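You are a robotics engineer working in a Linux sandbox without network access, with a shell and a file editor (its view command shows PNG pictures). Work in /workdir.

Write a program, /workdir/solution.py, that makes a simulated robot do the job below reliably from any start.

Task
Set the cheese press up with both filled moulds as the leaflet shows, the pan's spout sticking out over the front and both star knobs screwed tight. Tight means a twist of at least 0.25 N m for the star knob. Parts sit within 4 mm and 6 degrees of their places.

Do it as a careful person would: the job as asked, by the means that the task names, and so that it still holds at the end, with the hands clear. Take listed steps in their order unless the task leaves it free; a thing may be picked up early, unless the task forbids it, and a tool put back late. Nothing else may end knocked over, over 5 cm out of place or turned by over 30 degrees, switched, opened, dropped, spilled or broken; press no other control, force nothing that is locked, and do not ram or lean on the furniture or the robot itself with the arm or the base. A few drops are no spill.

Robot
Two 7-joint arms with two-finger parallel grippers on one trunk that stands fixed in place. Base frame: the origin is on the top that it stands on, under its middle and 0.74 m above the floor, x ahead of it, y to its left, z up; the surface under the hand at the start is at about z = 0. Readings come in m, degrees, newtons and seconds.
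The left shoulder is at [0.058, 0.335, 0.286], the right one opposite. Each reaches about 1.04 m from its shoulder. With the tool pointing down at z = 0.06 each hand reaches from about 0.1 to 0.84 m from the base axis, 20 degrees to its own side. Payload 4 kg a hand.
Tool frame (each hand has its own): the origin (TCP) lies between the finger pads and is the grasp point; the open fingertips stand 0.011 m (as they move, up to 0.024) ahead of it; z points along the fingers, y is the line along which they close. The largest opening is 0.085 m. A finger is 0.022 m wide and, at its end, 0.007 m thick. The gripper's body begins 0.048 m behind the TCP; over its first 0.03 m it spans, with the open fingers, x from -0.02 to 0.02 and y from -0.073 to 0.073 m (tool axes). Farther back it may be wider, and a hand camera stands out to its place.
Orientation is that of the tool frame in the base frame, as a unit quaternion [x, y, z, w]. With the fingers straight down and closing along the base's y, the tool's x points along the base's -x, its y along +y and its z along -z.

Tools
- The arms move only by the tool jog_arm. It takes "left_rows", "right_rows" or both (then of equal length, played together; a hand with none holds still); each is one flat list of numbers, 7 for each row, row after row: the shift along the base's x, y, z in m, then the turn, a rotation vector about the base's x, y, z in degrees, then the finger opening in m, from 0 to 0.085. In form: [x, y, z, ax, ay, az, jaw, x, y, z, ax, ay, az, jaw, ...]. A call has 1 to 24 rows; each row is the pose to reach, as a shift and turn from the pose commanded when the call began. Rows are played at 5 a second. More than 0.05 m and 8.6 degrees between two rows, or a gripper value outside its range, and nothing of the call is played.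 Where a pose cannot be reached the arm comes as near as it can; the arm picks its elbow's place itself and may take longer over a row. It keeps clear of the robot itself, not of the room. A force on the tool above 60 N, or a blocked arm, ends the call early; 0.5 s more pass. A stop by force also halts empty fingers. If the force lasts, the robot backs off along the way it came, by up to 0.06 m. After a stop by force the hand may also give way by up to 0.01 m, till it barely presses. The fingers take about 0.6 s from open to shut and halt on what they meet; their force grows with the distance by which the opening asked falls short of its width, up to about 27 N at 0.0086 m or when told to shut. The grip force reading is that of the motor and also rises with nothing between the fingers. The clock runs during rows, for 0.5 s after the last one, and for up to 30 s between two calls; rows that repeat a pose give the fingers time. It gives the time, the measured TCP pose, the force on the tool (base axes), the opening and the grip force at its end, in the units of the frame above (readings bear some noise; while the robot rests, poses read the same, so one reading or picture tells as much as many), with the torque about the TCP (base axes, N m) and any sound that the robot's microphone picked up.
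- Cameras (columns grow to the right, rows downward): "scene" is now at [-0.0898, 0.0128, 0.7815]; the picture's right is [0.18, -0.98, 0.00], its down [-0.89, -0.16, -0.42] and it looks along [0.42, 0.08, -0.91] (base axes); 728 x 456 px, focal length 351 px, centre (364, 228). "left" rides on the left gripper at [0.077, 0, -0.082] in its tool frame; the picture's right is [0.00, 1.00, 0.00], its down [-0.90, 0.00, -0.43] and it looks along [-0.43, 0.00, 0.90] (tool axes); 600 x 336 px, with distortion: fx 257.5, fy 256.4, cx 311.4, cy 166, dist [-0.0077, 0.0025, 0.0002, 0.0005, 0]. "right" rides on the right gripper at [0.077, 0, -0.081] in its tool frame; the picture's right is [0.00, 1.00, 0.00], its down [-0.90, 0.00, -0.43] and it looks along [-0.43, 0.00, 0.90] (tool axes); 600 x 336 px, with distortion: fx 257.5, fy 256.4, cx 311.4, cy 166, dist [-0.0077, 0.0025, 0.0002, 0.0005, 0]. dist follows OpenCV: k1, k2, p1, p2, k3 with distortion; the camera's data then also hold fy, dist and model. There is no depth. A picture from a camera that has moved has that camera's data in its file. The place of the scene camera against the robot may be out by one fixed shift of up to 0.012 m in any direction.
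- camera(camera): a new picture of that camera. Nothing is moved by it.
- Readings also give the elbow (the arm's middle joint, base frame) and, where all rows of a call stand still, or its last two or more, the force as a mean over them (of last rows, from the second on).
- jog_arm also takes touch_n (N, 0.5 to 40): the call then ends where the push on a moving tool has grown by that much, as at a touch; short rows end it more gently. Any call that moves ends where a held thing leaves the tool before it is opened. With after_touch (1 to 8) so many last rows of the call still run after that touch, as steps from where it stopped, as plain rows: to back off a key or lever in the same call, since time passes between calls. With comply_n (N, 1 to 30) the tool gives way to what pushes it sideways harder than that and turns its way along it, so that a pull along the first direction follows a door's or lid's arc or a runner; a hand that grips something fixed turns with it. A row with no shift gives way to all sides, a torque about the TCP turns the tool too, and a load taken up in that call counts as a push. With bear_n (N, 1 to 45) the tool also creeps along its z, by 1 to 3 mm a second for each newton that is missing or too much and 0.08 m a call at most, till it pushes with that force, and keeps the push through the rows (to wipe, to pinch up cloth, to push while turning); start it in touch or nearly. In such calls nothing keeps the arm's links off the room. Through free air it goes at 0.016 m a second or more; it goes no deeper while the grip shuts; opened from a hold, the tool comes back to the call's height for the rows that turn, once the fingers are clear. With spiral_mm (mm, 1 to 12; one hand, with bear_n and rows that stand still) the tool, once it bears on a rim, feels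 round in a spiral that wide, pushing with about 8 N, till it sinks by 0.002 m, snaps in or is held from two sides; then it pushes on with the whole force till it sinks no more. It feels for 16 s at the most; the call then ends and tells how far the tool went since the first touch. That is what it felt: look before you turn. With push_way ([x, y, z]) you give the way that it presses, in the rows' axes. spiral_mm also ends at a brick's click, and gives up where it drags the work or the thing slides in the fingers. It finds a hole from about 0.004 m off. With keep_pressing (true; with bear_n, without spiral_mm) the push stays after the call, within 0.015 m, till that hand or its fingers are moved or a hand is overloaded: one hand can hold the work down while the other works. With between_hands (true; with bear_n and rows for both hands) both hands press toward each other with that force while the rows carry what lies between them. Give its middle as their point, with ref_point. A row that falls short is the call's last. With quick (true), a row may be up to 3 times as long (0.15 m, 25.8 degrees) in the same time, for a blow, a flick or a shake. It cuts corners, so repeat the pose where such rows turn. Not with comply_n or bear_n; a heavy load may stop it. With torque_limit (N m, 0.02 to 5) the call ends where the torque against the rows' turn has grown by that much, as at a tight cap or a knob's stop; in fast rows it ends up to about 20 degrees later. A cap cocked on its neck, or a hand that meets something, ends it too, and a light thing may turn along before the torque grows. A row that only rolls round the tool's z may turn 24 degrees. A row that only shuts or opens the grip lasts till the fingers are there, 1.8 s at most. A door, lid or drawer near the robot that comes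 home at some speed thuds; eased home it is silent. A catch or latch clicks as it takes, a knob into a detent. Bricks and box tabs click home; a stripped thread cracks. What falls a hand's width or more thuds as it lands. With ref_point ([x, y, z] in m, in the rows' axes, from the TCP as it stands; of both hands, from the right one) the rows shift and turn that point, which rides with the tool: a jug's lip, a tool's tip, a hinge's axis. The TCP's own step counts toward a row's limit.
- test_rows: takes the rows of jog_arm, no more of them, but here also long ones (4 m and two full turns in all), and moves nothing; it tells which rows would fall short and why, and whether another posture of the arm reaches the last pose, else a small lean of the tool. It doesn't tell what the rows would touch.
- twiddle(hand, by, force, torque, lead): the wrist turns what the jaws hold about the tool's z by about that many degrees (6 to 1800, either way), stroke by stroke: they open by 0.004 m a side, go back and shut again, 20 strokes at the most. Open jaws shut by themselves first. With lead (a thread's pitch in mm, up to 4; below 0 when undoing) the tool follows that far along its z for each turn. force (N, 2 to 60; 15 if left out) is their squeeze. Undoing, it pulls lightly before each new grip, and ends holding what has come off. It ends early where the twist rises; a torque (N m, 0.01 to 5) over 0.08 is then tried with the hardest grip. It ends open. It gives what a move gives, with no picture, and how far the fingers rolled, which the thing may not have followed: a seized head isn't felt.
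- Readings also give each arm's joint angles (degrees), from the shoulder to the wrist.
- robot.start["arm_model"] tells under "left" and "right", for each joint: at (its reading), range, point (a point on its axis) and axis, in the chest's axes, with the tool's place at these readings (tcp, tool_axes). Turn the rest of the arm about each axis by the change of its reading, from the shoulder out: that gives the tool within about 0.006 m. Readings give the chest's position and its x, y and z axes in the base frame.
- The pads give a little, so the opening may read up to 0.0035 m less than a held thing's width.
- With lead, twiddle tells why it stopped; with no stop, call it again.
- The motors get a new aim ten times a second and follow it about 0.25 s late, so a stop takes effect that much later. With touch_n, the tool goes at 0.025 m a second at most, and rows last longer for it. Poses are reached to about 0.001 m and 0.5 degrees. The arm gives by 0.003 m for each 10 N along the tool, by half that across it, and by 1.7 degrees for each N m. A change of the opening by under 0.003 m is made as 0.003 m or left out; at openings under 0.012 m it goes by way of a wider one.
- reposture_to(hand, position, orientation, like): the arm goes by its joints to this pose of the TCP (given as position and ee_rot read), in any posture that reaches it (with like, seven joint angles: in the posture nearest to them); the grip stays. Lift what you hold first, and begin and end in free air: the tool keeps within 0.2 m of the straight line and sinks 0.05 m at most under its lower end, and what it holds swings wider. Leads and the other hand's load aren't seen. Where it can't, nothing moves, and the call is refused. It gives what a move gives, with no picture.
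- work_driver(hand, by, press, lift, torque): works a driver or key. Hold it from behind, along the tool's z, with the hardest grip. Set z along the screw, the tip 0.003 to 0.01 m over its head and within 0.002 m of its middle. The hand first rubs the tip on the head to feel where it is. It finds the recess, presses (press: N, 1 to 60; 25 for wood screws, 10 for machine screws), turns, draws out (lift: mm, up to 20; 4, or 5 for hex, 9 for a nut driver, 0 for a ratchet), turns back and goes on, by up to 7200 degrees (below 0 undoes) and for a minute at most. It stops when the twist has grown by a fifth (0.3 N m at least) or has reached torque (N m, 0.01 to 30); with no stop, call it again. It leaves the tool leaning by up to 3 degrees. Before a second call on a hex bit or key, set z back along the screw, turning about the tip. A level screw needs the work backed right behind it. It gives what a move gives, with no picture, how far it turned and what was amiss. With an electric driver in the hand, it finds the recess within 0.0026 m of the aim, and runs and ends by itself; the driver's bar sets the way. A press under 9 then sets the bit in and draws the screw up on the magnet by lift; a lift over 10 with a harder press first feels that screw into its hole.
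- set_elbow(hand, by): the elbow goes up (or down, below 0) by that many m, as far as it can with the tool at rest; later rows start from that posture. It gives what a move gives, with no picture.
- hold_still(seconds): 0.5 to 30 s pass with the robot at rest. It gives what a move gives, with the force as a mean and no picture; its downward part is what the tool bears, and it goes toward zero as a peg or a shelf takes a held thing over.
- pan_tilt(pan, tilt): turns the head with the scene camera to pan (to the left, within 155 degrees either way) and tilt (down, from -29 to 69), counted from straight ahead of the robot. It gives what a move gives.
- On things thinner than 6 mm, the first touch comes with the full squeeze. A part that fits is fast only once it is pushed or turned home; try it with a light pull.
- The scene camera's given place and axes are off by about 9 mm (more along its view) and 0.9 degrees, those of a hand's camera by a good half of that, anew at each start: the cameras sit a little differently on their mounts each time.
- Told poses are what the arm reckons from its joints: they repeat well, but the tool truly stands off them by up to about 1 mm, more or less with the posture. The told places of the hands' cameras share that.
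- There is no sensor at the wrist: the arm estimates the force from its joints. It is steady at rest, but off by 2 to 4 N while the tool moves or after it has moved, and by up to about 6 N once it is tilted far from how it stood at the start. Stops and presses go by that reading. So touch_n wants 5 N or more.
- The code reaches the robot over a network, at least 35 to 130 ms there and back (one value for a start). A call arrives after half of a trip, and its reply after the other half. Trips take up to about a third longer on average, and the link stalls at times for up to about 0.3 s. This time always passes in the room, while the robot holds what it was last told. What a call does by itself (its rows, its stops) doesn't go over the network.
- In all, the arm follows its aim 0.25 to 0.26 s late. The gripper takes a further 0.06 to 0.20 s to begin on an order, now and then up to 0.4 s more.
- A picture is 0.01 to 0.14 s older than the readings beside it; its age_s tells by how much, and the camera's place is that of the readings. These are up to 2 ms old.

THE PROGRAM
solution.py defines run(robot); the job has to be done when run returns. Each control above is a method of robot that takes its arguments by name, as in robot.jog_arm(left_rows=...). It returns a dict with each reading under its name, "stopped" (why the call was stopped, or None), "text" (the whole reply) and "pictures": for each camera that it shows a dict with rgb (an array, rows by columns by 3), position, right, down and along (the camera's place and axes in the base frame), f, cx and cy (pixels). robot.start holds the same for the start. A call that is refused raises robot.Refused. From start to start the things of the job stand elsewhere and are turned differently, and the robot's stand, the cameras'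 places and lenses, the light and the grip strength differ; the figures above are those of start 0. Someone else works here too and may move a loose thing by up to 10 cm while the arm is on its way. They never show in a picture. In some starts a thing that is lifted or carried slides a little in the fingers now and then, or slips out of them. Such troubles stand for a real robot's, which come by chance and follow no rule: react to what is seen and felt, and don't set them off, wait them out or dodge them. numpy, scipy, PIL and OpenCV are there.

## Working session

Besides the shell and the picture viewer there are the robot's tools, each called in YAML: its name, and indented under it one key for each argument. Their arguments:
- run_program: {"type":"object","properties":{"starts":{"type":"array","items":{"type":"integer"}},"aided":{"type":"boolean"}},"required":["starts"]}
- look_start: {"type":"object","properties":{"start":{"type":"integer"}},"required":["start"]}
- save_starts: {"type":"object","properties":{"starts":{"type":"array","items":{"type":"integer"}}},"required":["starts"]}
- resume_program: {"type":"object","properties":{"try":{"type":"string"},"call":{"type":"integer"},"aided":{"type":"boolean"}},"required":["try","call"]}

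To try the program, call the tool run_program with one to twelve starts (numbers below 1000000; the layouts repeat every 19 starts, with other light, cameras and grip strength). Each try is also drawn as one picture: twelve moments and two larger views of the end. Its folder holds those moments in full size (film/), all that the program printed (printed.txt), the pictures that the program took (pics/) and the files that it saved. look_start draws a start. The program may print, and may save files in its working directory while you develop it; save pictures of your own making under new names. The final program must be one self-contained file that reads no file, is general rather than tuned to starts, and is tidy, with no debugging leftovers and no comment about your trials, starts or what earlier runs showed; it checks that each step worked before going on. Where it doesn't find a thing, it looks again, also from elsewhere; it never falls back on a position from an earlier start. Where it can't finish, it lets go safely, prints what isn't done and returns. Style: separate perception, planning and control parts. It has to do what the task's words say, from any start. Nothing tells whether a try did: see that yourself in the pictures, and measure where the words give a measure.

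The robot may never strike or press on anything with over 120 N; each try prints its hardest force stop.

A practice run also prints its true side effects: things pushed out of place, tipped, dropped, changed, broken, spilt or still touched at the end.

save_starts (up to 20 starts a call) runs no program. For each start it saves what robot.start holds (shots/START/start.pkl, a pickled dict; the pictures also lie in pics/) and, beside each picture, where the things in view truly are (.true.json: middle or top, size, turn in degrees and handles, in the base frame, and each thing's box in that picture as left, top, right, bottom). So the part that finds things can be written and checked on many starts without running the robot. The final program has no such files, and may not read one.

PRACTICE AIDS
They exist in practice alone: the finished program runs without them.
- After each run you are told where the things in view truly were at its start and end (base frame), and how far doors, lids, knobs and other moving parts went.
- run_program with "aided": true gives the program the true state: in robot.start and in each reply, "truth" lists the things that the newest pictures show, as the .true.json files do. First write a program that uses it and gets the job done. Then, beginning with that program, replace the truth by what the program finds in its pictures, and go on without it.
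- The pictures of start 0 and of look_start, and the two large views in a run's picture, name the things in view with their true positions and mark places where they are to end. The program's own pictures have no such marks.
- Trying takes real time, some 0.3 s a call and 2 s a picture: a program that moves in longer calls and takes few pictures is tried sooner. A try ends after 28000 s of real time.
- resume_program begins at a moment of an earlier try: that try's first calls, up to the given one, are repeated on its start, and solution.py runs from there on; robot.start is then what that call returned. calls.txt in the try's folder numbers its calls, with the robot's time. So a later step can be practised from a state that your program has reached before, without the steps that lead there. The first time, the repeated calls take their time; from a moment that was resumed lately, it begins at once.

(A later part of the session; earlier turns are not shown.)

View /workdir/v/a.png

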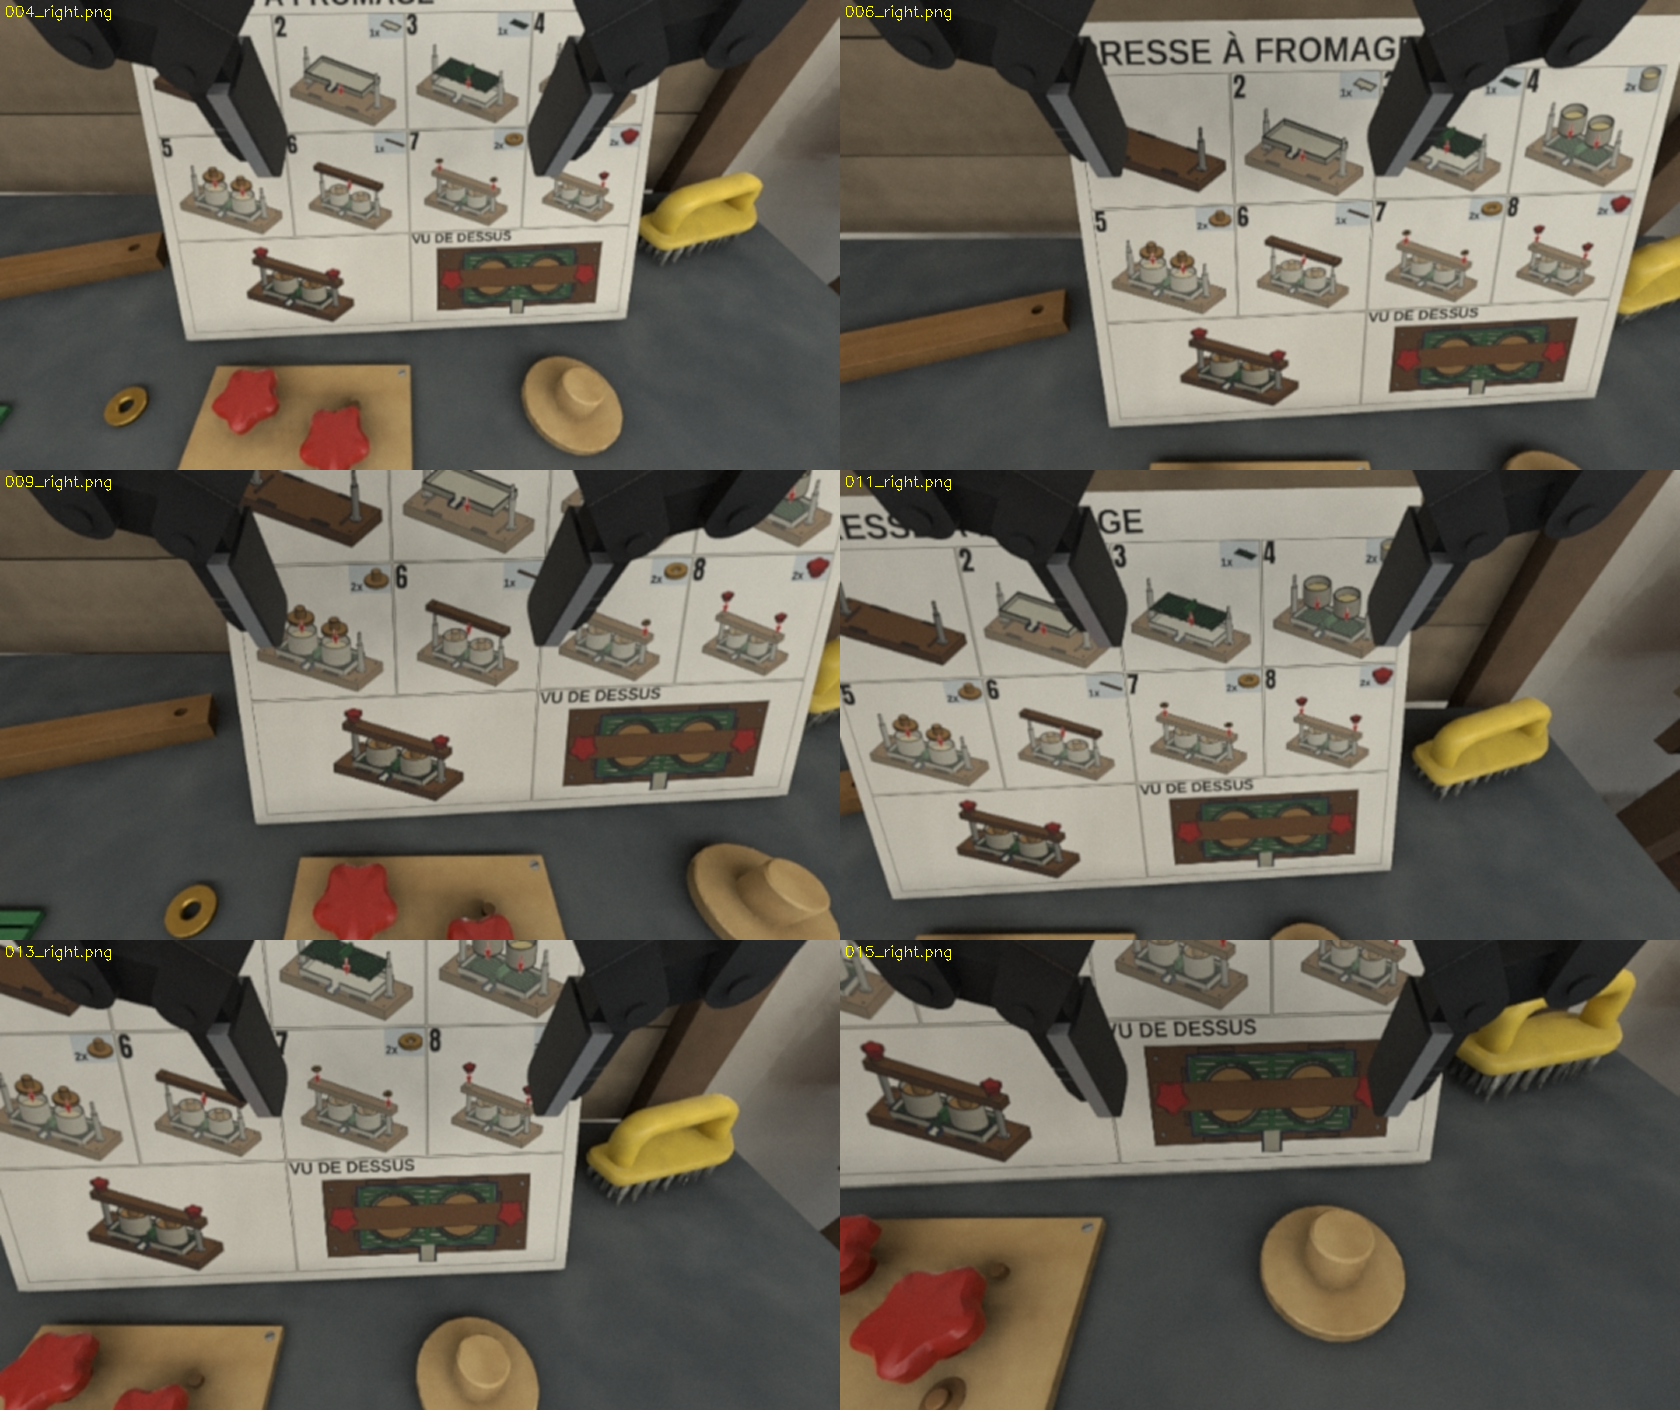

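View /workdir/v/b.png

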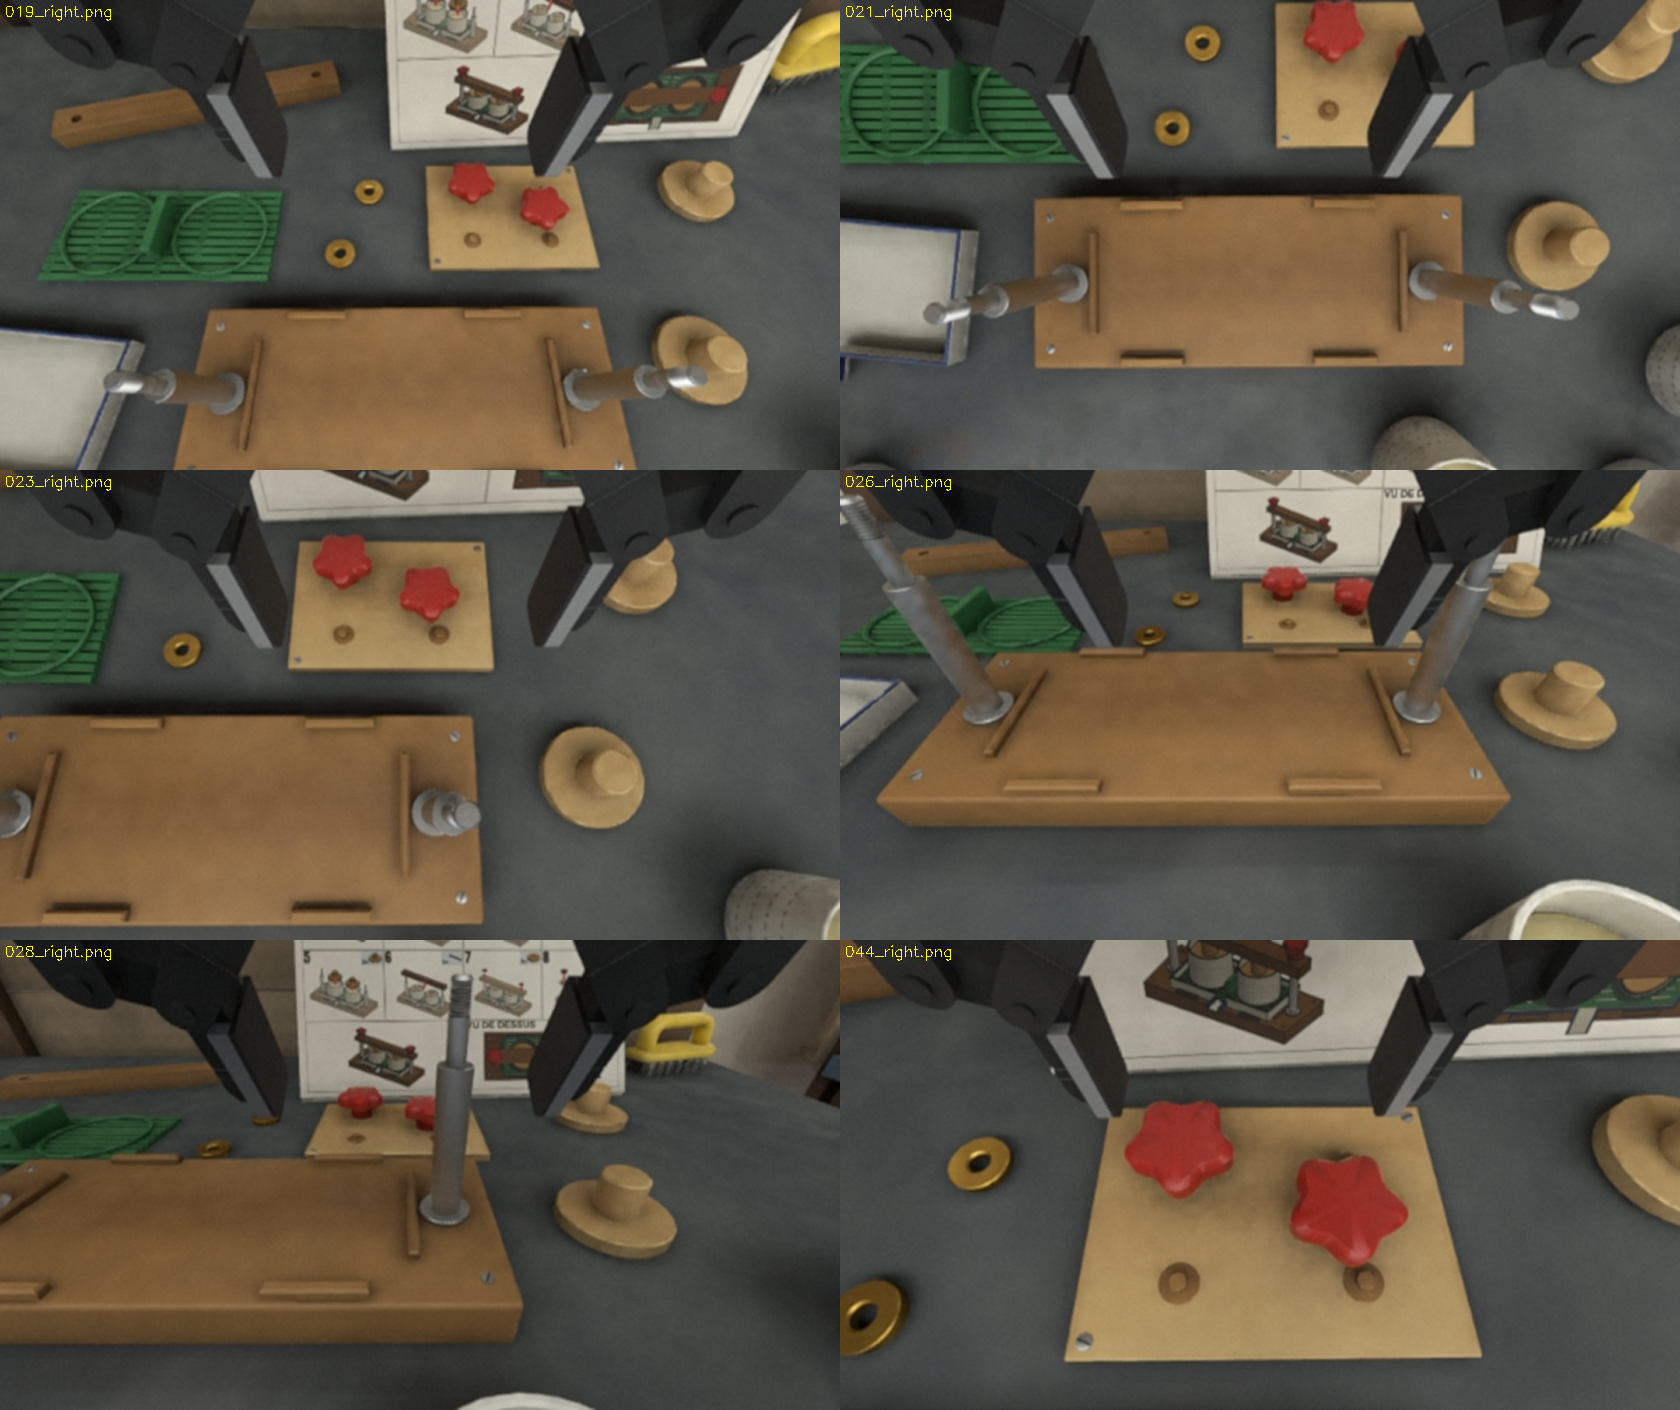

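View /workdir/v/c.png

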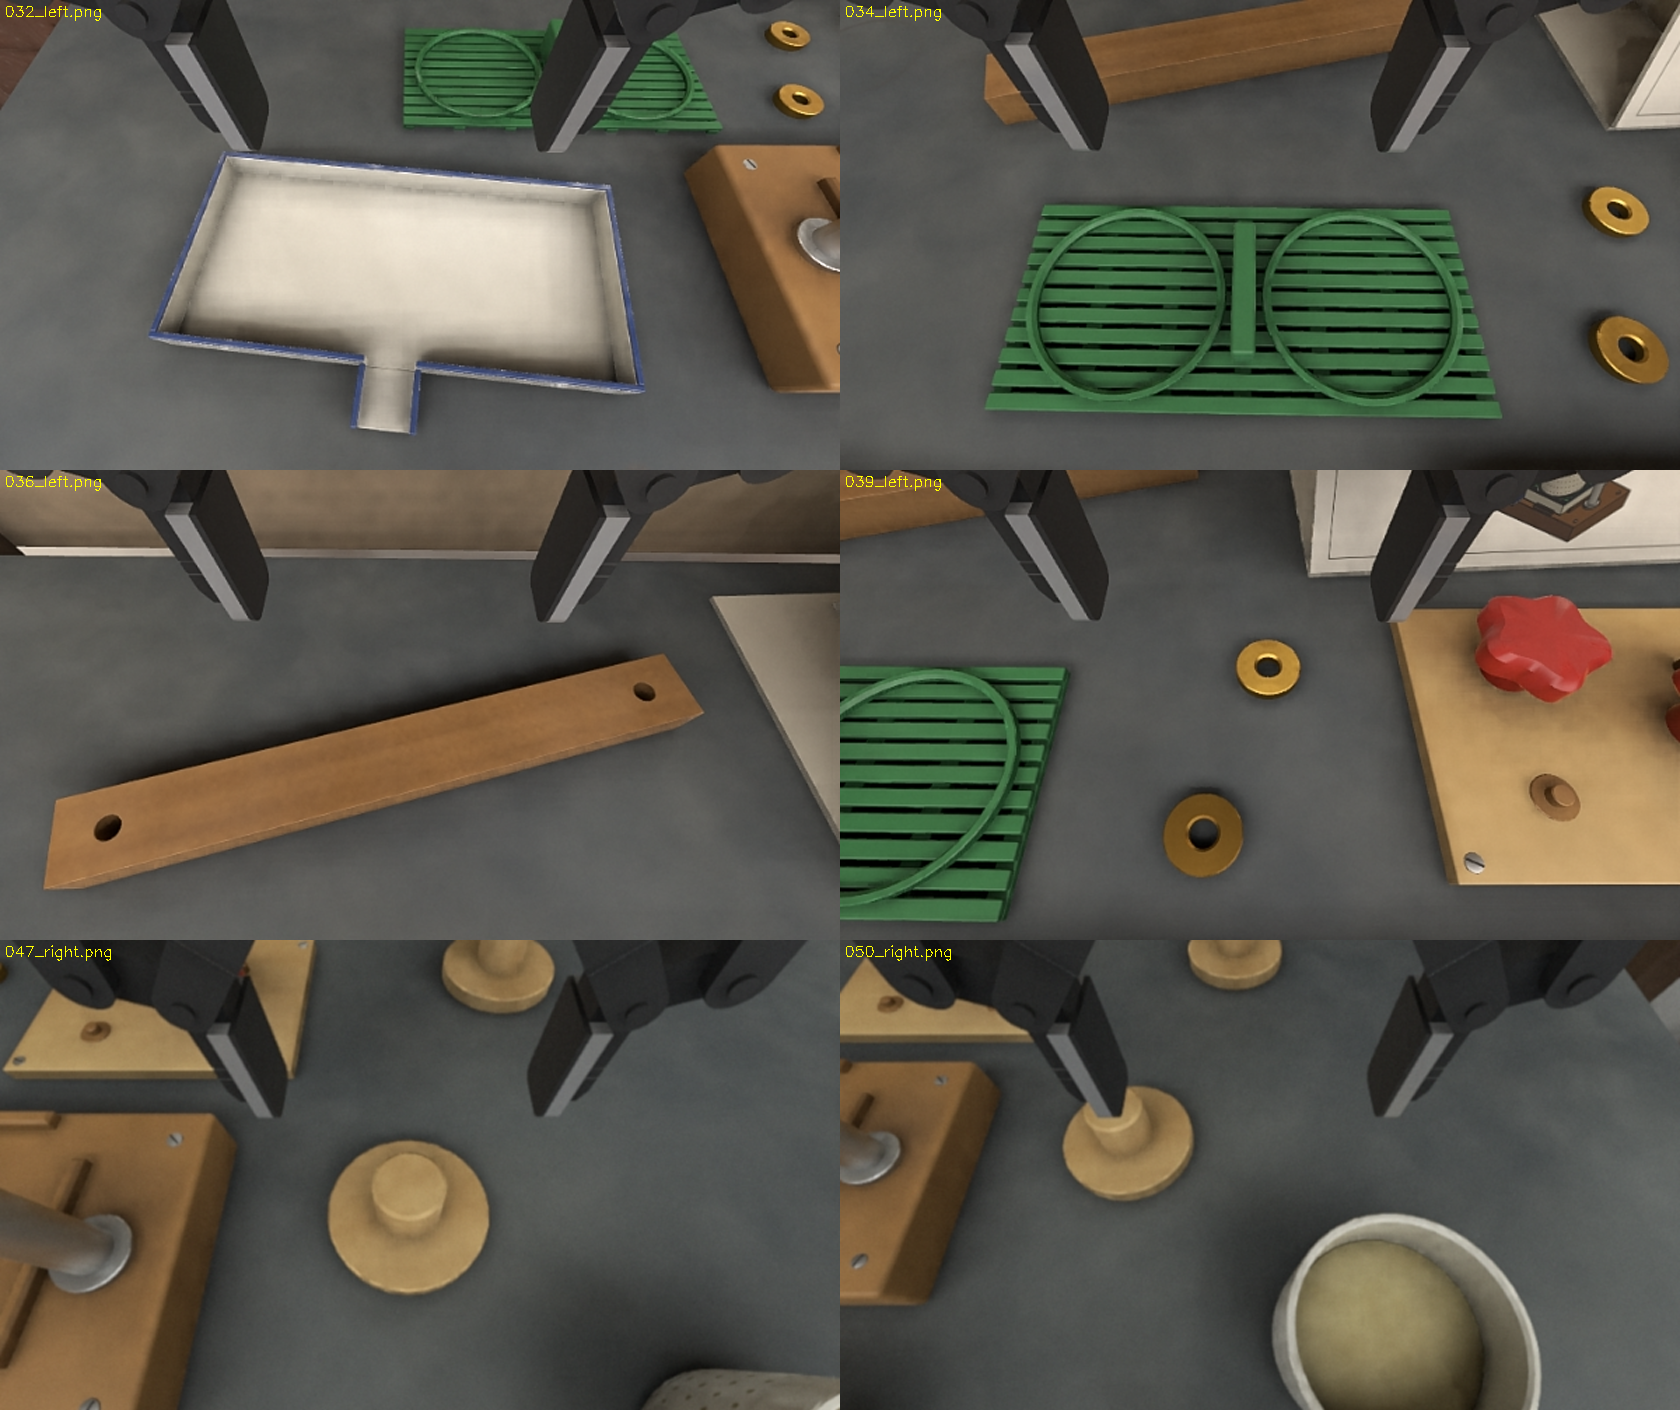

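```bash
cd /workdir; python3 -c "
import json,pickle,collections,numpy as np
S=collections.defaultdict(set)
for s in range(19):
  for c in ('scene','left','right'):
    d=json.load(open(f'shots/{s}/pics/000_{c}.true.json'))
    for t in d['things']:
        S[t['name']].add((tuple(t['size']),tuple(t['foot_top_z']),t['tilt'],tuple(k for k in t if k not in ('name','centre','size','yaw','tilt','foot_top_z','box'))))
for k,v in S.items(): print(k,v)
from scipy.spatial.transform import Rotation as Rot
for s in range(19):
    st=pickle.load(open(f'shots/{s}/start.pkl','rb'))
    o=[]
    for h in ('left','right'):
        p=st['pictures'][h]; q=Rot.from_quat(st[h+'_ee_rot'])
        o.append((q.inv().apply(p['position']-st[h+'_position']).round(4).tolist(), q.inv().apply(p['along']).round(3).tolist()))
    print(s,o,p['f'],p['cx'],p['cy'],p['rgb'].shape,p['dist'][:2],st['pictures']['scene']['f'],st['pictures']['scene']['rgb'].shape, st['left_joint angles'],st['right_joint angles'])
L=pickle.load(open('runs/002_start0/e1.pkl','rb'))
print(L[0][2]['truth'])
"
```

```text
whey pan {((0.232, 0.14, 0.022), (0.0, 0.022), 0, ())}
draining grid {((0.223, 0.103, 0.03), (0.0, 0.03), 0, ())}
filled cheese mould {((0.084, 0.084, 0.062), (0.0, 0.062), 0, ())}
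wooden follower {((0.075, 0.075, 0.04), (0.0, 0.04), 0, ())}
thick washer {((0.029, 0.029, 0.006), (0.008, 0.014), 0, ()), ((0.029, 0.029, 0.006), (-0.002, 0.018), 22, ()), ((0.029, 0.029, 0.006), (-0.002, 0.021), 28, ()), ((0.029, 0.029, 0.006), (0.0, 0.006), 0, ())}
press beam {((0.33, 0.04, 0.022), (0.0, 0.022), 0, ())}
star knob {((0.048, 0.046, 0.028), (0.008, 0.036), 0, ()), ((0.048, 0.046, 0.028), (0.0, 0.028), 0, ())}
leaflet {((0.42, 0.193, 0.265), (0.0, 0.265), 0, ())}
scrubbing brush {((0.163, 0.063, 0.084), (0.0, 0.084), 0, ('handles',))}
0 [([0.0756, 0.0006, -0.0814], [-0.43, 0.001, 0.903]), ([0.0772, 0.0004, -0.0817], [-0.432, 0.0, 0.902])] 257.5 311.4 166.0 (336, 600, 3) [-0.0077  0.0025] 351.2 (456, 728, 3) [-26.6, 23.7, -68.7, 92.2, 22.4, 79.4, 135.4] [-0.8, 19.9, -38.5, 85.6, 12.4, 78.9, 141.6]
1 [([0.076, 0.0009, -0.0816], [-0.43, -0.001, 0.903]), ([0.0769, 0.0002, -0.0819], [-0.43, 0.0, 0.903])] 257.5 311.4 166.0 (336, 600, 3) [-0.0077  0.0025] 364.7 (456, 728, 3) [24.2, 37.0, -15.6, 46.4, 9.3, 97.6, 144.5] [84.1, -11.5, 47.7, 94.6, 8.5, 93.1, 143.4]
2 [([0.0762, 0.0009, -0.0813], [-0.431, 0.0, 0.902]), ([0.0771, 0.0004, -0.0818], [-0.429, -0.001, 0.903])] 257.5 311.4 166.0 (336, 600, 3) [-0.0077  0.0025] 295.6 (456, 728, 3) [-7.9, 18.3, -45.9, 80.5, 13.0, 86.7, 142.7] [-29.4, 16.7, -65.8, 82.0, 15.4, 90.7, 144.9]
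3 [([0.0761, 0.0006, -0.0815], [-0.432, 0.0, 0.902]), ([0.0774, 0.0001, -0.0818], [-0.432, -0.0, 0.902])] 257.5 311.4 166.0 (336, 600, 3) [-0.0077  0.0025] 349.3 (456, 728, 3) [25.8, 15.1, 60.6, 93.1, -13.3, 79.6, -143.7] [46.0, 22.2, -1.2, 82.1, 0.5, 75.6, 132.7]
4 [([0.076, 0.0006, -0.0812], [-0.433, 0.0, 0.902]), ([0.077, 0.0005, -0.0818], [-0.431, 0.001, 0.902])] 257.5 311.4 166.0 (336, 600, 3) [-0.0077  0.0025] 283.0 (456, 728, 3) [25.5, 13.4, -18.5, 83.5, 4.3, 83.7, 136.0] [-46.5, 21.3, -85.8, 89.2, 21.2, 89.2, 140.7]
5 [([0.0757, 0.0007, -0.0817], [-0.429, 0.0, 0.903]), ([0.0769, 0.0006, -0.0816], [-0.43, 0.0, 0.903])] 257.5 311.4 166.0 (336, 600, 3) [-0.0077  0.0025] 374.4 (456, 728, 3) [11.7, 19.6, -24.6, 80.1, 8.1, 82.1, 143.8] [-47.5, 32.2, -84.2, 87.7, 31.8, 88.8, 143.5]
6 [([0.0761, 0.001, -0.0814], [-0.431, -0.001, 0.902]), ([0.0772, 0.0005, -0.0816], [-0.431, -0.001, 0.903])] 257.5 311.4 166.0 (336, 600, 3) [-0.0077  0.0025] 340.7 (456, 728, 3) [-0.2, 8.5, 23.4, 97.4, -3.5, 74.8, -155.6] [50.7, 25.1, 1.9, 77.5, -0.9, 77.4, 131.1]
7 [([0.076, 0.0006, -0.0812], [-0.432, 0.0, 0.902]), ([0.0771, 0.0004, -0.0819], [-0.431, 0.001, 0.902])] 257.5 311.4 166.0 (336, 600, 3) [-0.0077  0.0025] 312.2 (456, 728, 3) [22.7, 13.2, -21.4, 83.9, 4.8, 83.8, 135.9] [-22.6, 18.1, -61.0, 81.5, 15.7, 89.5, 142.8]
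8 [([0.0758, 0.0011, -0.0813], [-0.43, 0.002, 0.903]), ([0.0773, 0.0003, -0.0814], [-0.431, 0.003, 0.902])] 257.5 311.4 166.0 (336, 600, 3) [-0.0077  0.0025] 373.4 (456, 728, 3) [35.8, 36.8, -21.5, 41.0, 13.1, 103.7, 129.9] [-10.3, 16.8, 31.6, 81.7, -8.8, 83.9, -138.3]
9 [([0.0761, 0.0009, -0.0816], [-0.43, 0.001, 0.903]), ([0.077, 0.0007, -0.0818], [-0.43, 0.0, 0.903])] 257.5 311.4 166.0 (336, 600, 3) [-0.0077  0.0025] 337.4 (456, 728, 3) [26.6, 16.7, 59.7, 92.1, -14.6, 79.6, -145.2] [47.4, 23.5, -0.8, 80.2, 0.3, 76.3, 131.7]
10 [([0.0759, 0.001, -0.0812], [-0.431, -0.002, 0.903]), ([0.0773, 0.0004, -0.0817], [-0.43, -0.002, 0.902])] 257.5 311.4 166.0 (336, 600, 3) [-0.0077  0.0025] 314.7 (456, 728, 3) [38.7, 48.7, -5.6, 35.4, 4.2, 96.0, 138.1] [2.9, 6.9, 35.4, 82.6, -4.0, 91.7, -147.8]
11 [([0.0761, 0.0008, -0.0814], [-0.431, -0.0, 0.902]), ([0.0773, 0.0005, -0.0813], [-0.431, -0.001, 0.902])] 257.5 311.4 166.0 (336, 600, 3) [-0.0077  0.0025] 303.7 (456, 728, 3) [-3.8, 16.5, -36.0, 90.2, 9.9, 76.5, 146.5] [13.9, 7.5, -24.4, 82.2, 3.1, 91.0, 141.9]
12 [([0.0759, 0.0006, -0.0817], [-0.432, 0.001, 0.902]), ([0.0772, 0.0004, -0.0816], [-0.432, 0.0, 0.902])] 257.5 311.4 166.0 (336, 600, 3) [-0.0077  0.0025] 329.8 (456, 728, 3) [122.5, -43.3, 76.0, 96.0, 41.8, 95.0, 133.1] [39.8, 12.3, 0.0, 75.3, 0.0, 92.4, 140.2]
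13 [([0.0761, 0.0009, -0.0813], [-0.432, -0.001, 0.902]), ([0.0772, 0.0003, -0.0819], [-0.432, -0.0, 0.902])] 257.5 311.4 166.0 (336, 600, 3) [-0.0077  0.0025] 325.3 (456, 728, 3) [21.5, 14.4, -23.7, 87.4, 5.9, 79.3, 134.4] [122.9, -30.8, 72.5, 93.4, 29.5, 96.0, 130.2]
14 [([0.0758, 0.0007, -0.0816], [-0.431, -0.0, 0.902]), ([0.0769, 0.0005, -0.0818], [-0.43, -0.002, 0.903])] 257.5 311.4 166.0 (336, 600, 3) [-0.0077  0.0025] 372.1 (456, 728, 3) [-5.6, 6.0, 28.1, 94.5, -2.9, 80.1, -145.9] [52.3, 24.1, 4.2, 69.5, -1.8, 86.3, 131.8]
15 [([0.076, 0.0011, -0.0816], [-0.431, -0.0, 0.902]), ([0.0773, 0.0003, -0.0818], [-0.431, -0.001, 0.902])] 257.5 311.4 166.0 (336, 600, 3) [-0.0077  0.0025] 319.8 (456, 728, 3) [-24.3, 29.9, -61.1, 81.7, 26.1, 83.4, 143.6] [15.4, 8.0, -23.5, 82.0, 3.2, 90.7, 141.4]
16 [([0.076, 0.0008, -0.0812], [-0.431, -0.0, 0.902]), ([0.0771, 0.0001, -0.0818], [-0.43, 0.0, 0.903])] 257.5 311.4 166.0 (336, 600, 3) [-0.0077  0.0025] 291.1 (456, 728, 3) [1.0, 5.0, 17.0, 81.2, -1.4, 94.1, -164.0] [50.5, 26.4, -0.4, 75.5, 0.2, 78.1, 129.1]
17 [([0.0758, 0.0005, -0.0813], [-0.431, 0.001, 0.902]), ([0.0772, 0.0005, -0.0815], [-0.432, 0.0, 0.902])] 257.5 311.4 166.0 (336, 600, 3) [-0.0077  0.0025] 284.3 (456, 728, 3) [6.2, 17.7, -28.6, 81.8, 8.5, 82.5, 145.3] [-22.9, 30.1, -60.4, 80.5, 26.0, 84.1, 143.3]
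18 [([0.0761, 0.0008, -0.0813], [-0.431, -0.0, 0.902]), ([0.0768, 0.0004, -0.0817], [-0.43, -0.001, 0.903])] 257.5 311.4 166.0 (336, 600, 3) [-0.0077  0.0025] 354.8 (456, 728, 3) [14.5, 8.4, -24.9, 82.6, 3.5, 89.8, 140.8] [-31.1, 17.0, -67.4, 83.4, 15.7, 89.8, 144.6]
[{'name': 'whey pan', 'centre': [0.25, 0.357, 0.011], 'size': [0.232, 0.14, 0.022], 'yaw': -96.0, 'tilt': 0, 'foot_top_z': [0.0, 0.022]}, {'name': 'draining grid', 'centre': [0.419, 0.244, 0.015], 'size': [0.223, 0.103, 0.03], 'yaw': -91.0, 'tilt': 0, 'foot_top_z': [0.0, 0.03]}, {'name': 'filled cheese mould', 'centre': [0.102, -0.147, 0.031], 'size': [0.084, 0.084, 0.062], 'yaw': -96.0, 'tilt': 0, 'foot_top_z': [0.0, 0.062]}, {'name': 'wooden follower', 'centre': [0.47, -0.324, 0.02], 'size': [0.075, 0.075, 0.04], 'yaw': -178.0, 'tilt': 0, 'foot_top_z': [0.0, 0.04]}, {'name': 'thick washer', 'centre': [0.47, 0.037, 0.003], 'size': [0.029, 0.029, 0.006], 'yaw': -53.0, 'tilt': 0, 'foot_top_z': [0.0, 0.006]}, {'name': 'filled cheese mould', 'centre': [0.181, -0.385, 0.031], 'size': [0.084, 0.084, 0.062], 'yaw': -87.0, 'tilt': 0, 'foot_top_z': [0.0, 0.062]}, {'name': 'wooden follower', 'centre': [0.291, -0.262, 0.02], 'size': [0.075, 0.075, 0.04], 'yaw': -80.0, 'tilt': 0, 'foot_top_z': [0.0, 0.04]}, {'name': 'thick washer', 'centre': [0.396, 0.064, 0.003], 'size': [0.029, 0.029, 0.006], 'yaw': 69.0, 'tilt': 0, 'foot_top_z': [0.0, 0.006]}, {'name': 'press beam', 'centre': [0.597, 0.243, 0.011], 'size': [0.33, 0.04, 0.022], 'yaw': 105.0, 'tilt': 0, 'foot_top_z': [0.0, 0.022]}, {'name': 'star knob', 'centre': [0.464, -0.07, 0.022], 'size': [0.048, 0.046, 0.028], 'yaw': -90.0, 'tilt': 0, 'foot_top_z': [0.008, 0.036]}, {'name': 'star knob', 'centre': [0.434, -0.14, 0.022], 'size': [0.048, 0.046, 0.028], 'yaw': -85.0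, 'tilt': 0, 'foot_top_z': [0.008, 0.036]}, {'name': 'leaflet', 'centre': [0.636, -0.192, 0.133], 'size': [0.42, 0.193, 0.265], 'yaw': -87.0, 'tilt': 0, 'foot_top_z': [0.0, 0.265]}]
```

View /workdir/runs/002_start0/film.png

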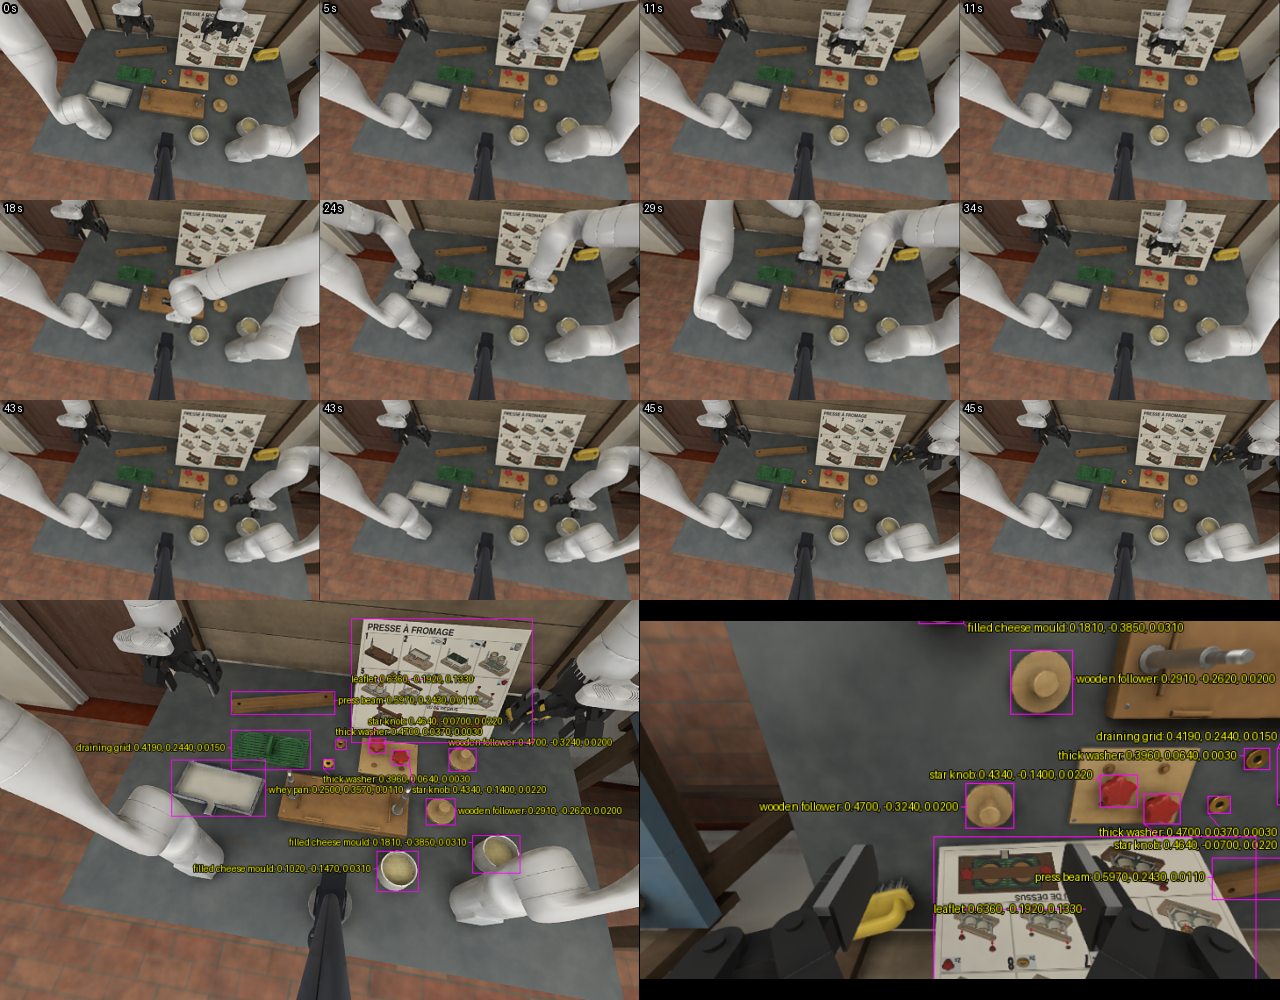

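```bash
cd /workdir; python3 -c "
import json
for s in range(19):
  seen=set()
  for c in ('scene','left','right'):
    d=json.load(open(f'shots/{s}/pics/000_{c}.true.json'))
    for t in d['things']:
        if t['name']=='thick washer' and (t['foot_top_z'][0]!=0 or c!='scene' and s==4): print(s,c,t)
"
cat > dev/base.py <<'EOF'
import numpy as np, pickle
from scipy.spatial.transform import Rotation as Rot
DOWN = Rot.from_quat([0,1,0,0])
def ori(yaw=0, pitch=0):
    return Rot.from_euler('z',yaw,degrees=True)*Rot.from_euler('y',-pitch,degrees=True)*DOWN
class R:
    def __init__(s, robot):
        s.r=robot; s.last=robot.start; s.jaw={'left':0.085,'right':0.085}; s.log=[]
        s.yp={'left':(0,0),'right':(0,0)}
    def pose(s,h): return np.array(s.last[h+'_position']), Rot.from_quat(s.last[h+'_ee_rot'])
    def show(s,h,p,q,tag):
        p1,q1=s.pose(h)
        print(h[0],tag,np.round(p,3),s.yp[h],'e',((p1-p)*1000).round(1),(q1*q.inv()).as_rotvec(degrees=True).round(1),np.round(s.last[h+'_joint angles']).astype(int),'F',s.last[h+'_ft_force'],'w',s.last[h+'_gripper_width'],s.last[h+'_grip_force'])
    def go(s,h,p=None,yaw=None,pitch=None,jaw=None,step=0.04,astep=7.5,quiet=False,**kw):
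        p0,q0=s.pose(h); y0,t0=s.yp[h]
        p=p0 if p is None else np.array(p,float); yaw=y0 if yaw is None else yaw; pitch=t0 if pitch is None else pitch
        if jaw is not None: s.jaw[h]=jaw
        n=max(1,int(np.ceil(max(np.linalg.norm(p-p0)/step,np.hypot(yaw-y0,pitch-t0)/astep))))
        W=[(p0+(p-p0)*i/n,ori(y0+(yaw-y0)*i/n,t0+(pitch-t0)*i/n)) for i in range(1,n+1)]
        for k in range(0,n,20):
            pa,qa=s.pose(h); rows=[]
            for pw,qw in W[k:k+20]: rows+=list(pw-pa)+list((qw*qa.inv()).as_rotvec(degrees=True))+[s.jaw[h]]
            s.last=s.r.jog_arm(**{h+'_rows':[float(x) for x in rows]},**kw)
            if s.last['stopped']: print('STOP',s.last['stopped']); break
        s.yp[h]=(yaw,pitch)
        if not quiet: s.show(h,p,ori(yaw,pitch),'go')
        return s.last
    def pic(s,c,tag=''):
        s.last=s.r.hold_still(seconds=0.5)
        r=s.r.camera(camera=c); s.log.append((tag,c,r,s.last)); return r
    def save(s,name): pickle.dump(s.log,open(name,'wb'))
EOF
cat > dev/e2.py <<'EOF'
def run(robot):
    b=R(robot)
    b.go('right',[0.3,-0.4,0.35],-90,0)
    h='left'
    b.go(h,[0.32,0.1,0.3],90,0)
    p=[0.30,0.0,0.25]
    b.go(h,p,150,-20); b.last=robot.hold_still(seconds=0.5); b.show(h,p,ori(150,-20),'still'); b.last=robot.hold_still(seconds=1.5); b.show(h,p,ori(150,-20),'still')
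    for i in range(3): b.go(h,p)
    b.pic(h,'press')
    b.go(h,[0.27,0.0,0.22],180,-20); b.pic(h,'press')
    b.go(h,[0.29,-0.02,0.22],90,-10); b.pic(h,'press')
    b.go(h,[0.29,-0.08,0.22],90,10); b.pic(h,'press')
    b.go(h,[0.29,0.11,0.21],90,0); b.pic(h,'press')
    b.go(h,[0.32,0.0,0.22],20,-20); b.pic(h,'press')
    b.go(h,[0.26,0.0,0.22],10,10); b.pic(h,'press')
    b.go(h,[0.26,0.11,0.2],180,0); b.pic(h,'rod')
    b.go(h,[0.33,0.11,0.18],180,30); b.pic(h,'rod')
    b.go(h,[0.29,0.18,0.18],270,30); b.pic(h,'rod')
    b.go(h,[0.35,0.244,0.2],180,0)
    b.go(h,[0.40,0.244,0.07],180,-10); b.pic(h,'grid')
    b.go(h,[0.43,0.244,0.07],180,20); b.pic(h,'grid')
    b.go(h,[0.42,0.28,0.07],270,20); b.pic(h,'grid')
    b.go(h,[0.42,0.26,0.09],90,0); b.pic(h,'grid')
    b.go(h,[0.58,0.26,0.14],195,-10); b.pic(h,'beam')
    b.go(h,[0.56,0.39,0.06],195,-10); b.pic(h,'beam')
    b.go(h,[0.25,0.36,0.2],180,-20);
    b.go(h,[0.22,0.36,0.10],180,-25); b.pic(h,'pan')
    b.go(h,[0.31,0.36,0.07],180,0); b.pic(h,'pan')
    b.go(h,[0.30,0.36,0.10],90,0); b.pic(h,'pan')
    b.go(h,[0.45,0.25,0.2],90,0)
    b.go(h,[0.47,0.06,0.15],90,0)
    b.go(h,[0.47,0.06,0.04],90,0); b.pic(h,'washer')
    b.go(h,[0.47,0.06,0.2],90,0)
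    b.go(h,[0.464,-0.06,0.2],90,0)
    b.go(h,[0.464,-0.06,0.065],90,0); b.pic(h,'knob')
    b.go(h,[0.464,-0.06,0.2],90,0)
    b.go(h,[0.45,0.0,0.2],270,0)
    b.go(h,[0.45,0.0,0.05],270,35); b.pic(h,'knob')
    b.go(h,[0.45,0.0,0.25],270,0)
    b.go(h,[0.35,0.4,0.35],180,0)
    h='right'
    b.go(h,[0.30,-0.05,0.25],-150,-20); b.pic(h,'press')
    b.go(h,[0.29,0.02,0.22],-90,0); b.pic(h,'press')
    b.go(h,[0.32,-0.03,0.22],-10,-20); b.pic(h,'press')
    b.go(h,[0.29,-0.08,0.22],-270+30,0); b.pic(h,'press')
    b.go(h,[0.42,-0.32,0.22],-180,0)
    b.go(h,[0.45,-0.32,0.07],-180,0); b.pic(h,'follower')
    b.go(h,[0.47,-0.36,0.06],-270,30); b.pic(h,'follower')
    b.go(h,[0.4,-0.36,0.2],-180,0)
    b.go(h,[0.17,-0.385,0.2],-180,-25)
    b.go(h,[0.16,-0.385,0.11],-180,-25); b.pic(h,'mould')
    b.go(h,[0.27,-0.385,0.10],-180,-10); b.pic(h,'mould')
    b.go(h,[0.32,-0.385,0.10],-180,10); b.pic(h,'mould')
    b.go(h,[0.35,-0.4,0.35],-180,0); b.pic('scene')
    for j in (0.06,0.04,0.02,0.0):
        b.go(h,jaw=j); b.pic(h,'jaw')
    print(robot.test_rows(right_rows=[-0.2,0,-0.3,0,0,0,0.05])['text'])
    print({k:v for k,v in robot.test_rows(right_rows=[0,0,-0.1,0,0,0,0.05]).items()})
    b.save('e2.pkl')
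EOF
sed -i 's/b.go(h,\[0.45,0.0,0.05\],270,35)/b.go(h,[0.45,0.0,0.06],270,-0)/' dev/e2.py
cat dev/base.py dev/e2.py > solution.py
```

```text
2 scene {'name': 'thick washer', 'centre': [0.421, -0.133, 0.008], 'size': [0.029, 0.029, 0.006], 'yaw': -111.0, 'tilt': 22, 'foot_top_z': [-0.002, 0.018], 'box': [414, 223, 424, 232]}
2 left {'name': 'thick washer', 'centre': [0.421, -0.133, 0.008], 'size': [0.029, 0.029, 0.006], 'yaw': -111.0, 'tilt': 22, 'foot_top_z': [-0.002, 0.018], 'box': [122, 78, 143, 98]}
2 right {'name': 'thick washer', 'centre': [0.421, -0.133, 0.008], 'size': [0.029, 0.029, 0.006], 'yaw': -111.0, 'tilt': 22, 'foot_top_z': [-0.002, 0.018], 'box': [347, 91, 365, 108]}
4 left {'name': 'thick washer', 'centre': [0.491, -0.019, 0.003], 'size': [0.029, 0.029, 0.006], 'yaw': 34.0, 'tilt': 0, 'foot_top_z': [0.0, 0.006], 'box': [249, 156, 266, 172]}
4 right {'name': 'thick washer', 'centre': [0.491, -0.019, 0.003], 'size': [0.029, 0.029, 0.006], 'yaw': 34.0, 'tilt': 0, 'foot_top_z': [0.0, 0.006], 'box': [426, 138, 444, 153]}
10 scene {'name': 'thick washer', 'centre': [0.433, -0.259, 0.011], 'size': [0.029, 0.029, 0.006], 'yaw': -141.0, 'tilt': 0, 'foot_top_z': [0.008, 0.014], 'box': [379, 170, 389, 179]}
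10 left {'name': 'thick washer', 'centre': [0.433, -0.259, 0.011], 'size': [0.029, 0.029, 0.006], 'yaw': -141.0, 'tilt': 0, 'foot_top_z': [0.008, 0.014], 'box': [149, 5, 177, 34]}
10 right {'name': 'thick washer', 'centre': [0.433, -0.259, 0.011], 'size': [0.029, 0.029, 0.006], 'yaw': -141.0, 'tilt': 0, 'foot_top_z': [0.008, 0.014], 'box': [429, 113, 446, 129]}
12 scene {'name': 'thick washer', 'centre': [0.425, 0.061, 0.01], 'size': [0.029, 0.029, 0.006], 'yaw': 21.0, 'tilt': 28, 'foot_top_z': [-0.002, 0.021], 'box': [369, 199, 380, 210]}
12 left {'name': 'thick washer', 'centre': [0.425, 0.061, 0.01], 'size': [0.029, 0.029, 0.006], 'yaw': 21.0, 'tilt': 28, 'foot_top_z': [-0.002, 0.021], 'box': [118, 92, 141, 113]}
12 right {'name': 'thick washer', 'centre': [0.425, 0.061, 0.01], 'size': [0.029, 0.029, 0.006], 'yaw': 21.0, 'tilt': 28, 'foot_top_z': [-0.002, 0.021], 'box': [374, 113, 390, 129]}
```

run_program:
  starts: [0]

```text
start 0: the program crashed; ended at 85 s after 66 calls; force stops 0; side effects: none; picture: runs/003_start0/film.png
truly, at the start (base frame, m): whey pan middle [0.25, 0.357, 0.011], turned -96.0 degrees; draining grid middle [0.419, 0.244, 0.015], turned -91.0 degrees; filled cheese mould middle [0.102, -0.147, 0.031], turned -96.0 degrees; wooden follower middle [0.47, -0.324, 0.02], turned -178.0 degrees; thick washer middle [0.47, 0.037, 0.003], turned -53.0 degrees; filled cheese mould middle [0.181, -0.385, 0.031], turned -87.0 degrees; wooden follower middle [0.291, -0.262, 0.02], turned -80.0 degrees; thick washer middle [0.396, 0.064, 0.003], turned 69.0 degrees; press beam middle [0.597, 0.243, 0.011], turned 105.0 degrees; star knob middle [0.464, -0.07, 0.022], turned -90.0 degrees; star knob middle [0.434,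 -0.14, 0.022], turned -85.0 degrees; leaflet middle [0.636, -0.192, 0.133], turned -87.0 degrees
truly, at the end (base frame, m): whey pan middle [0.25, 0.357, 0.011], turned -96.0 degrees; draining grid middle [0.419, 0.244, 0.015], turned -91.0 degrees; filled cheese mould middle [0.102, -0.147, 0.031], turned -96.0 degrees; wooden follower middle [0.47, -0.324, 0.02], turned -178.0 degrees; thick washer middle [0.47, 0.037, 0.003], turned -53.0 degrees; filled cheese mould middle [0.181, -0.385, 0.031], turned -87.0 degrees; wooden follower middle [0.291, -0.262, 0.02], turned -80.0 degrees; thick washer middle [0.396, 0.064, 0.003], turned 69.0 degrees; press beam middle [0.597, 0.243, 0.011], turned 105.0 degrees; star knob middle [0.464, -0.07, 0.022], turned -90.0 degrees; star knob middle [0.434, -0.14, 0.022], turned -85.0 degrees
0.2 ] (180, 0) e [ 0.4 -0.2  1.1] [-0.1  0.2  0. ] [ 36   7 -13 121   2  52 -49] F [-1.5, -4.0, 0.8] w 0.0852 0.1
l go [0.33 0.11 0.18] (180, 30) e [0.8 0.4 0. ] [ 0.1  0.  -0.1] [ 21  34 -10  94  -9  79 -26] F [1.6, -2.5, 0.2] w 0.0852 0.1
l go [0.29 0.18 0.18] (270, 30) e [-0.3  0.  -0.2] [0.2 0.2 0.3] [  4   6   5 138 -44  46 -54] F [0.7, -3.4, 3.2] w 0.0852 0.1
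l go [0.35  0.244 0.2  ] (180, 0) e [ 0.  -0.7  0.4] [-0.5  0.1 -0.1] [ 12   8  -4 120   0  52 -16] F [-0.5, -2.5, 1.1] w 0.0852 0.0
l go [0.4   0.244 0.07 ] (180, -10) e [-0.2  0.4  0.4] [0.3 0.2 0. ] [ 18  25   2 132  10  13 -26] F [-0.9, -1.2, 2.3] w 0.0852 0.0
l go [0.43  0.244 0.07 ] (180, 20) e [ 0.5  0.1 -0.4] [-0.3  0.3  0.2] [  4  42  -8  97   2  60 -13] F [-0.5, -3.2, 0.9] w 0.0852 0.0
l go [0.42 0.28 0.07] (270, 20) e [-0.6  0.9 -0.3] [0.2 0.2 0.4] [ -8  32   2 121 -37  36 -49] F [2.4, -3.5, 1.0] w 0.0852 0.2
l go [0.42 0.26 0.09] (90, 0) e [-0.4  0.6  0. ] [0.  0.2 0. ] [-11  31 -30 118  25  37  54] F [-1.1, -3.3, 1.1] w 0.0852 0.0
l go [0.58 0.26 0.14] (195, -10) e [-0.2 -0.3 -0.6] [-0.4 -0.1 -0. ] [ 11  33   2  96   4  42 -27] F [0.8, -0.7, 1.7] w 0.0852 0.2
l go [0.56 0.39 0.06] (195, -10) e [-0.4  0.1 -0.6] [0.  0.4 0.1] [ -7  39  -2 104   5  28 -14] F [-1.6, -1.3, 3.4] w 0.0852 0.0
l go [0.25 0.36 0.2 ] (180, -20) e [ 43.7   4.8 -18.1] [0.  1.6 1.9] [-102   32 -119  145   52   44  -55] F [-1.5, -2.4, 2.1] w 0.0852 0.1
l go [0.22 0.36 0.1 ] (180, -25) e [73.9  4.9 81.9] [-0.1  6.6  1.9] [-102   32 -118  145   52   44  -55] F [-1.6, -1.6, 2.1] w 0.0852 0.1
l go [0.31 0.36 0.07] (180, 0) e [-15.    5.1 109.8] [  0.1 -17.9   1.7] [-102   31 -117  145   51   43  -53] F [-1.8, -3.3, 3.6] w 0.0852 0.0
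Traceback (most recent call last):
  File "solution.py", line 60, in run
    b.go(h,[0.30,0.36,0.10],90,0); b.pic(h,'pan')
    ~~~~^^^^^^^^^^^^^^^^^^^^^^^^^
  File "solution.py", line 23, in go
    s.last=s.r.jog_arm(**{h+'_rows':[float(x) for x in rows]},**kw)
           ~~~~~~~~~~~^^^^^^^^^^^^^^^^^^^^^^^^^^^^^^^^^^^^^^^^^^^^^
Refused: row 1 steps farther than a row can; nothing moved
```

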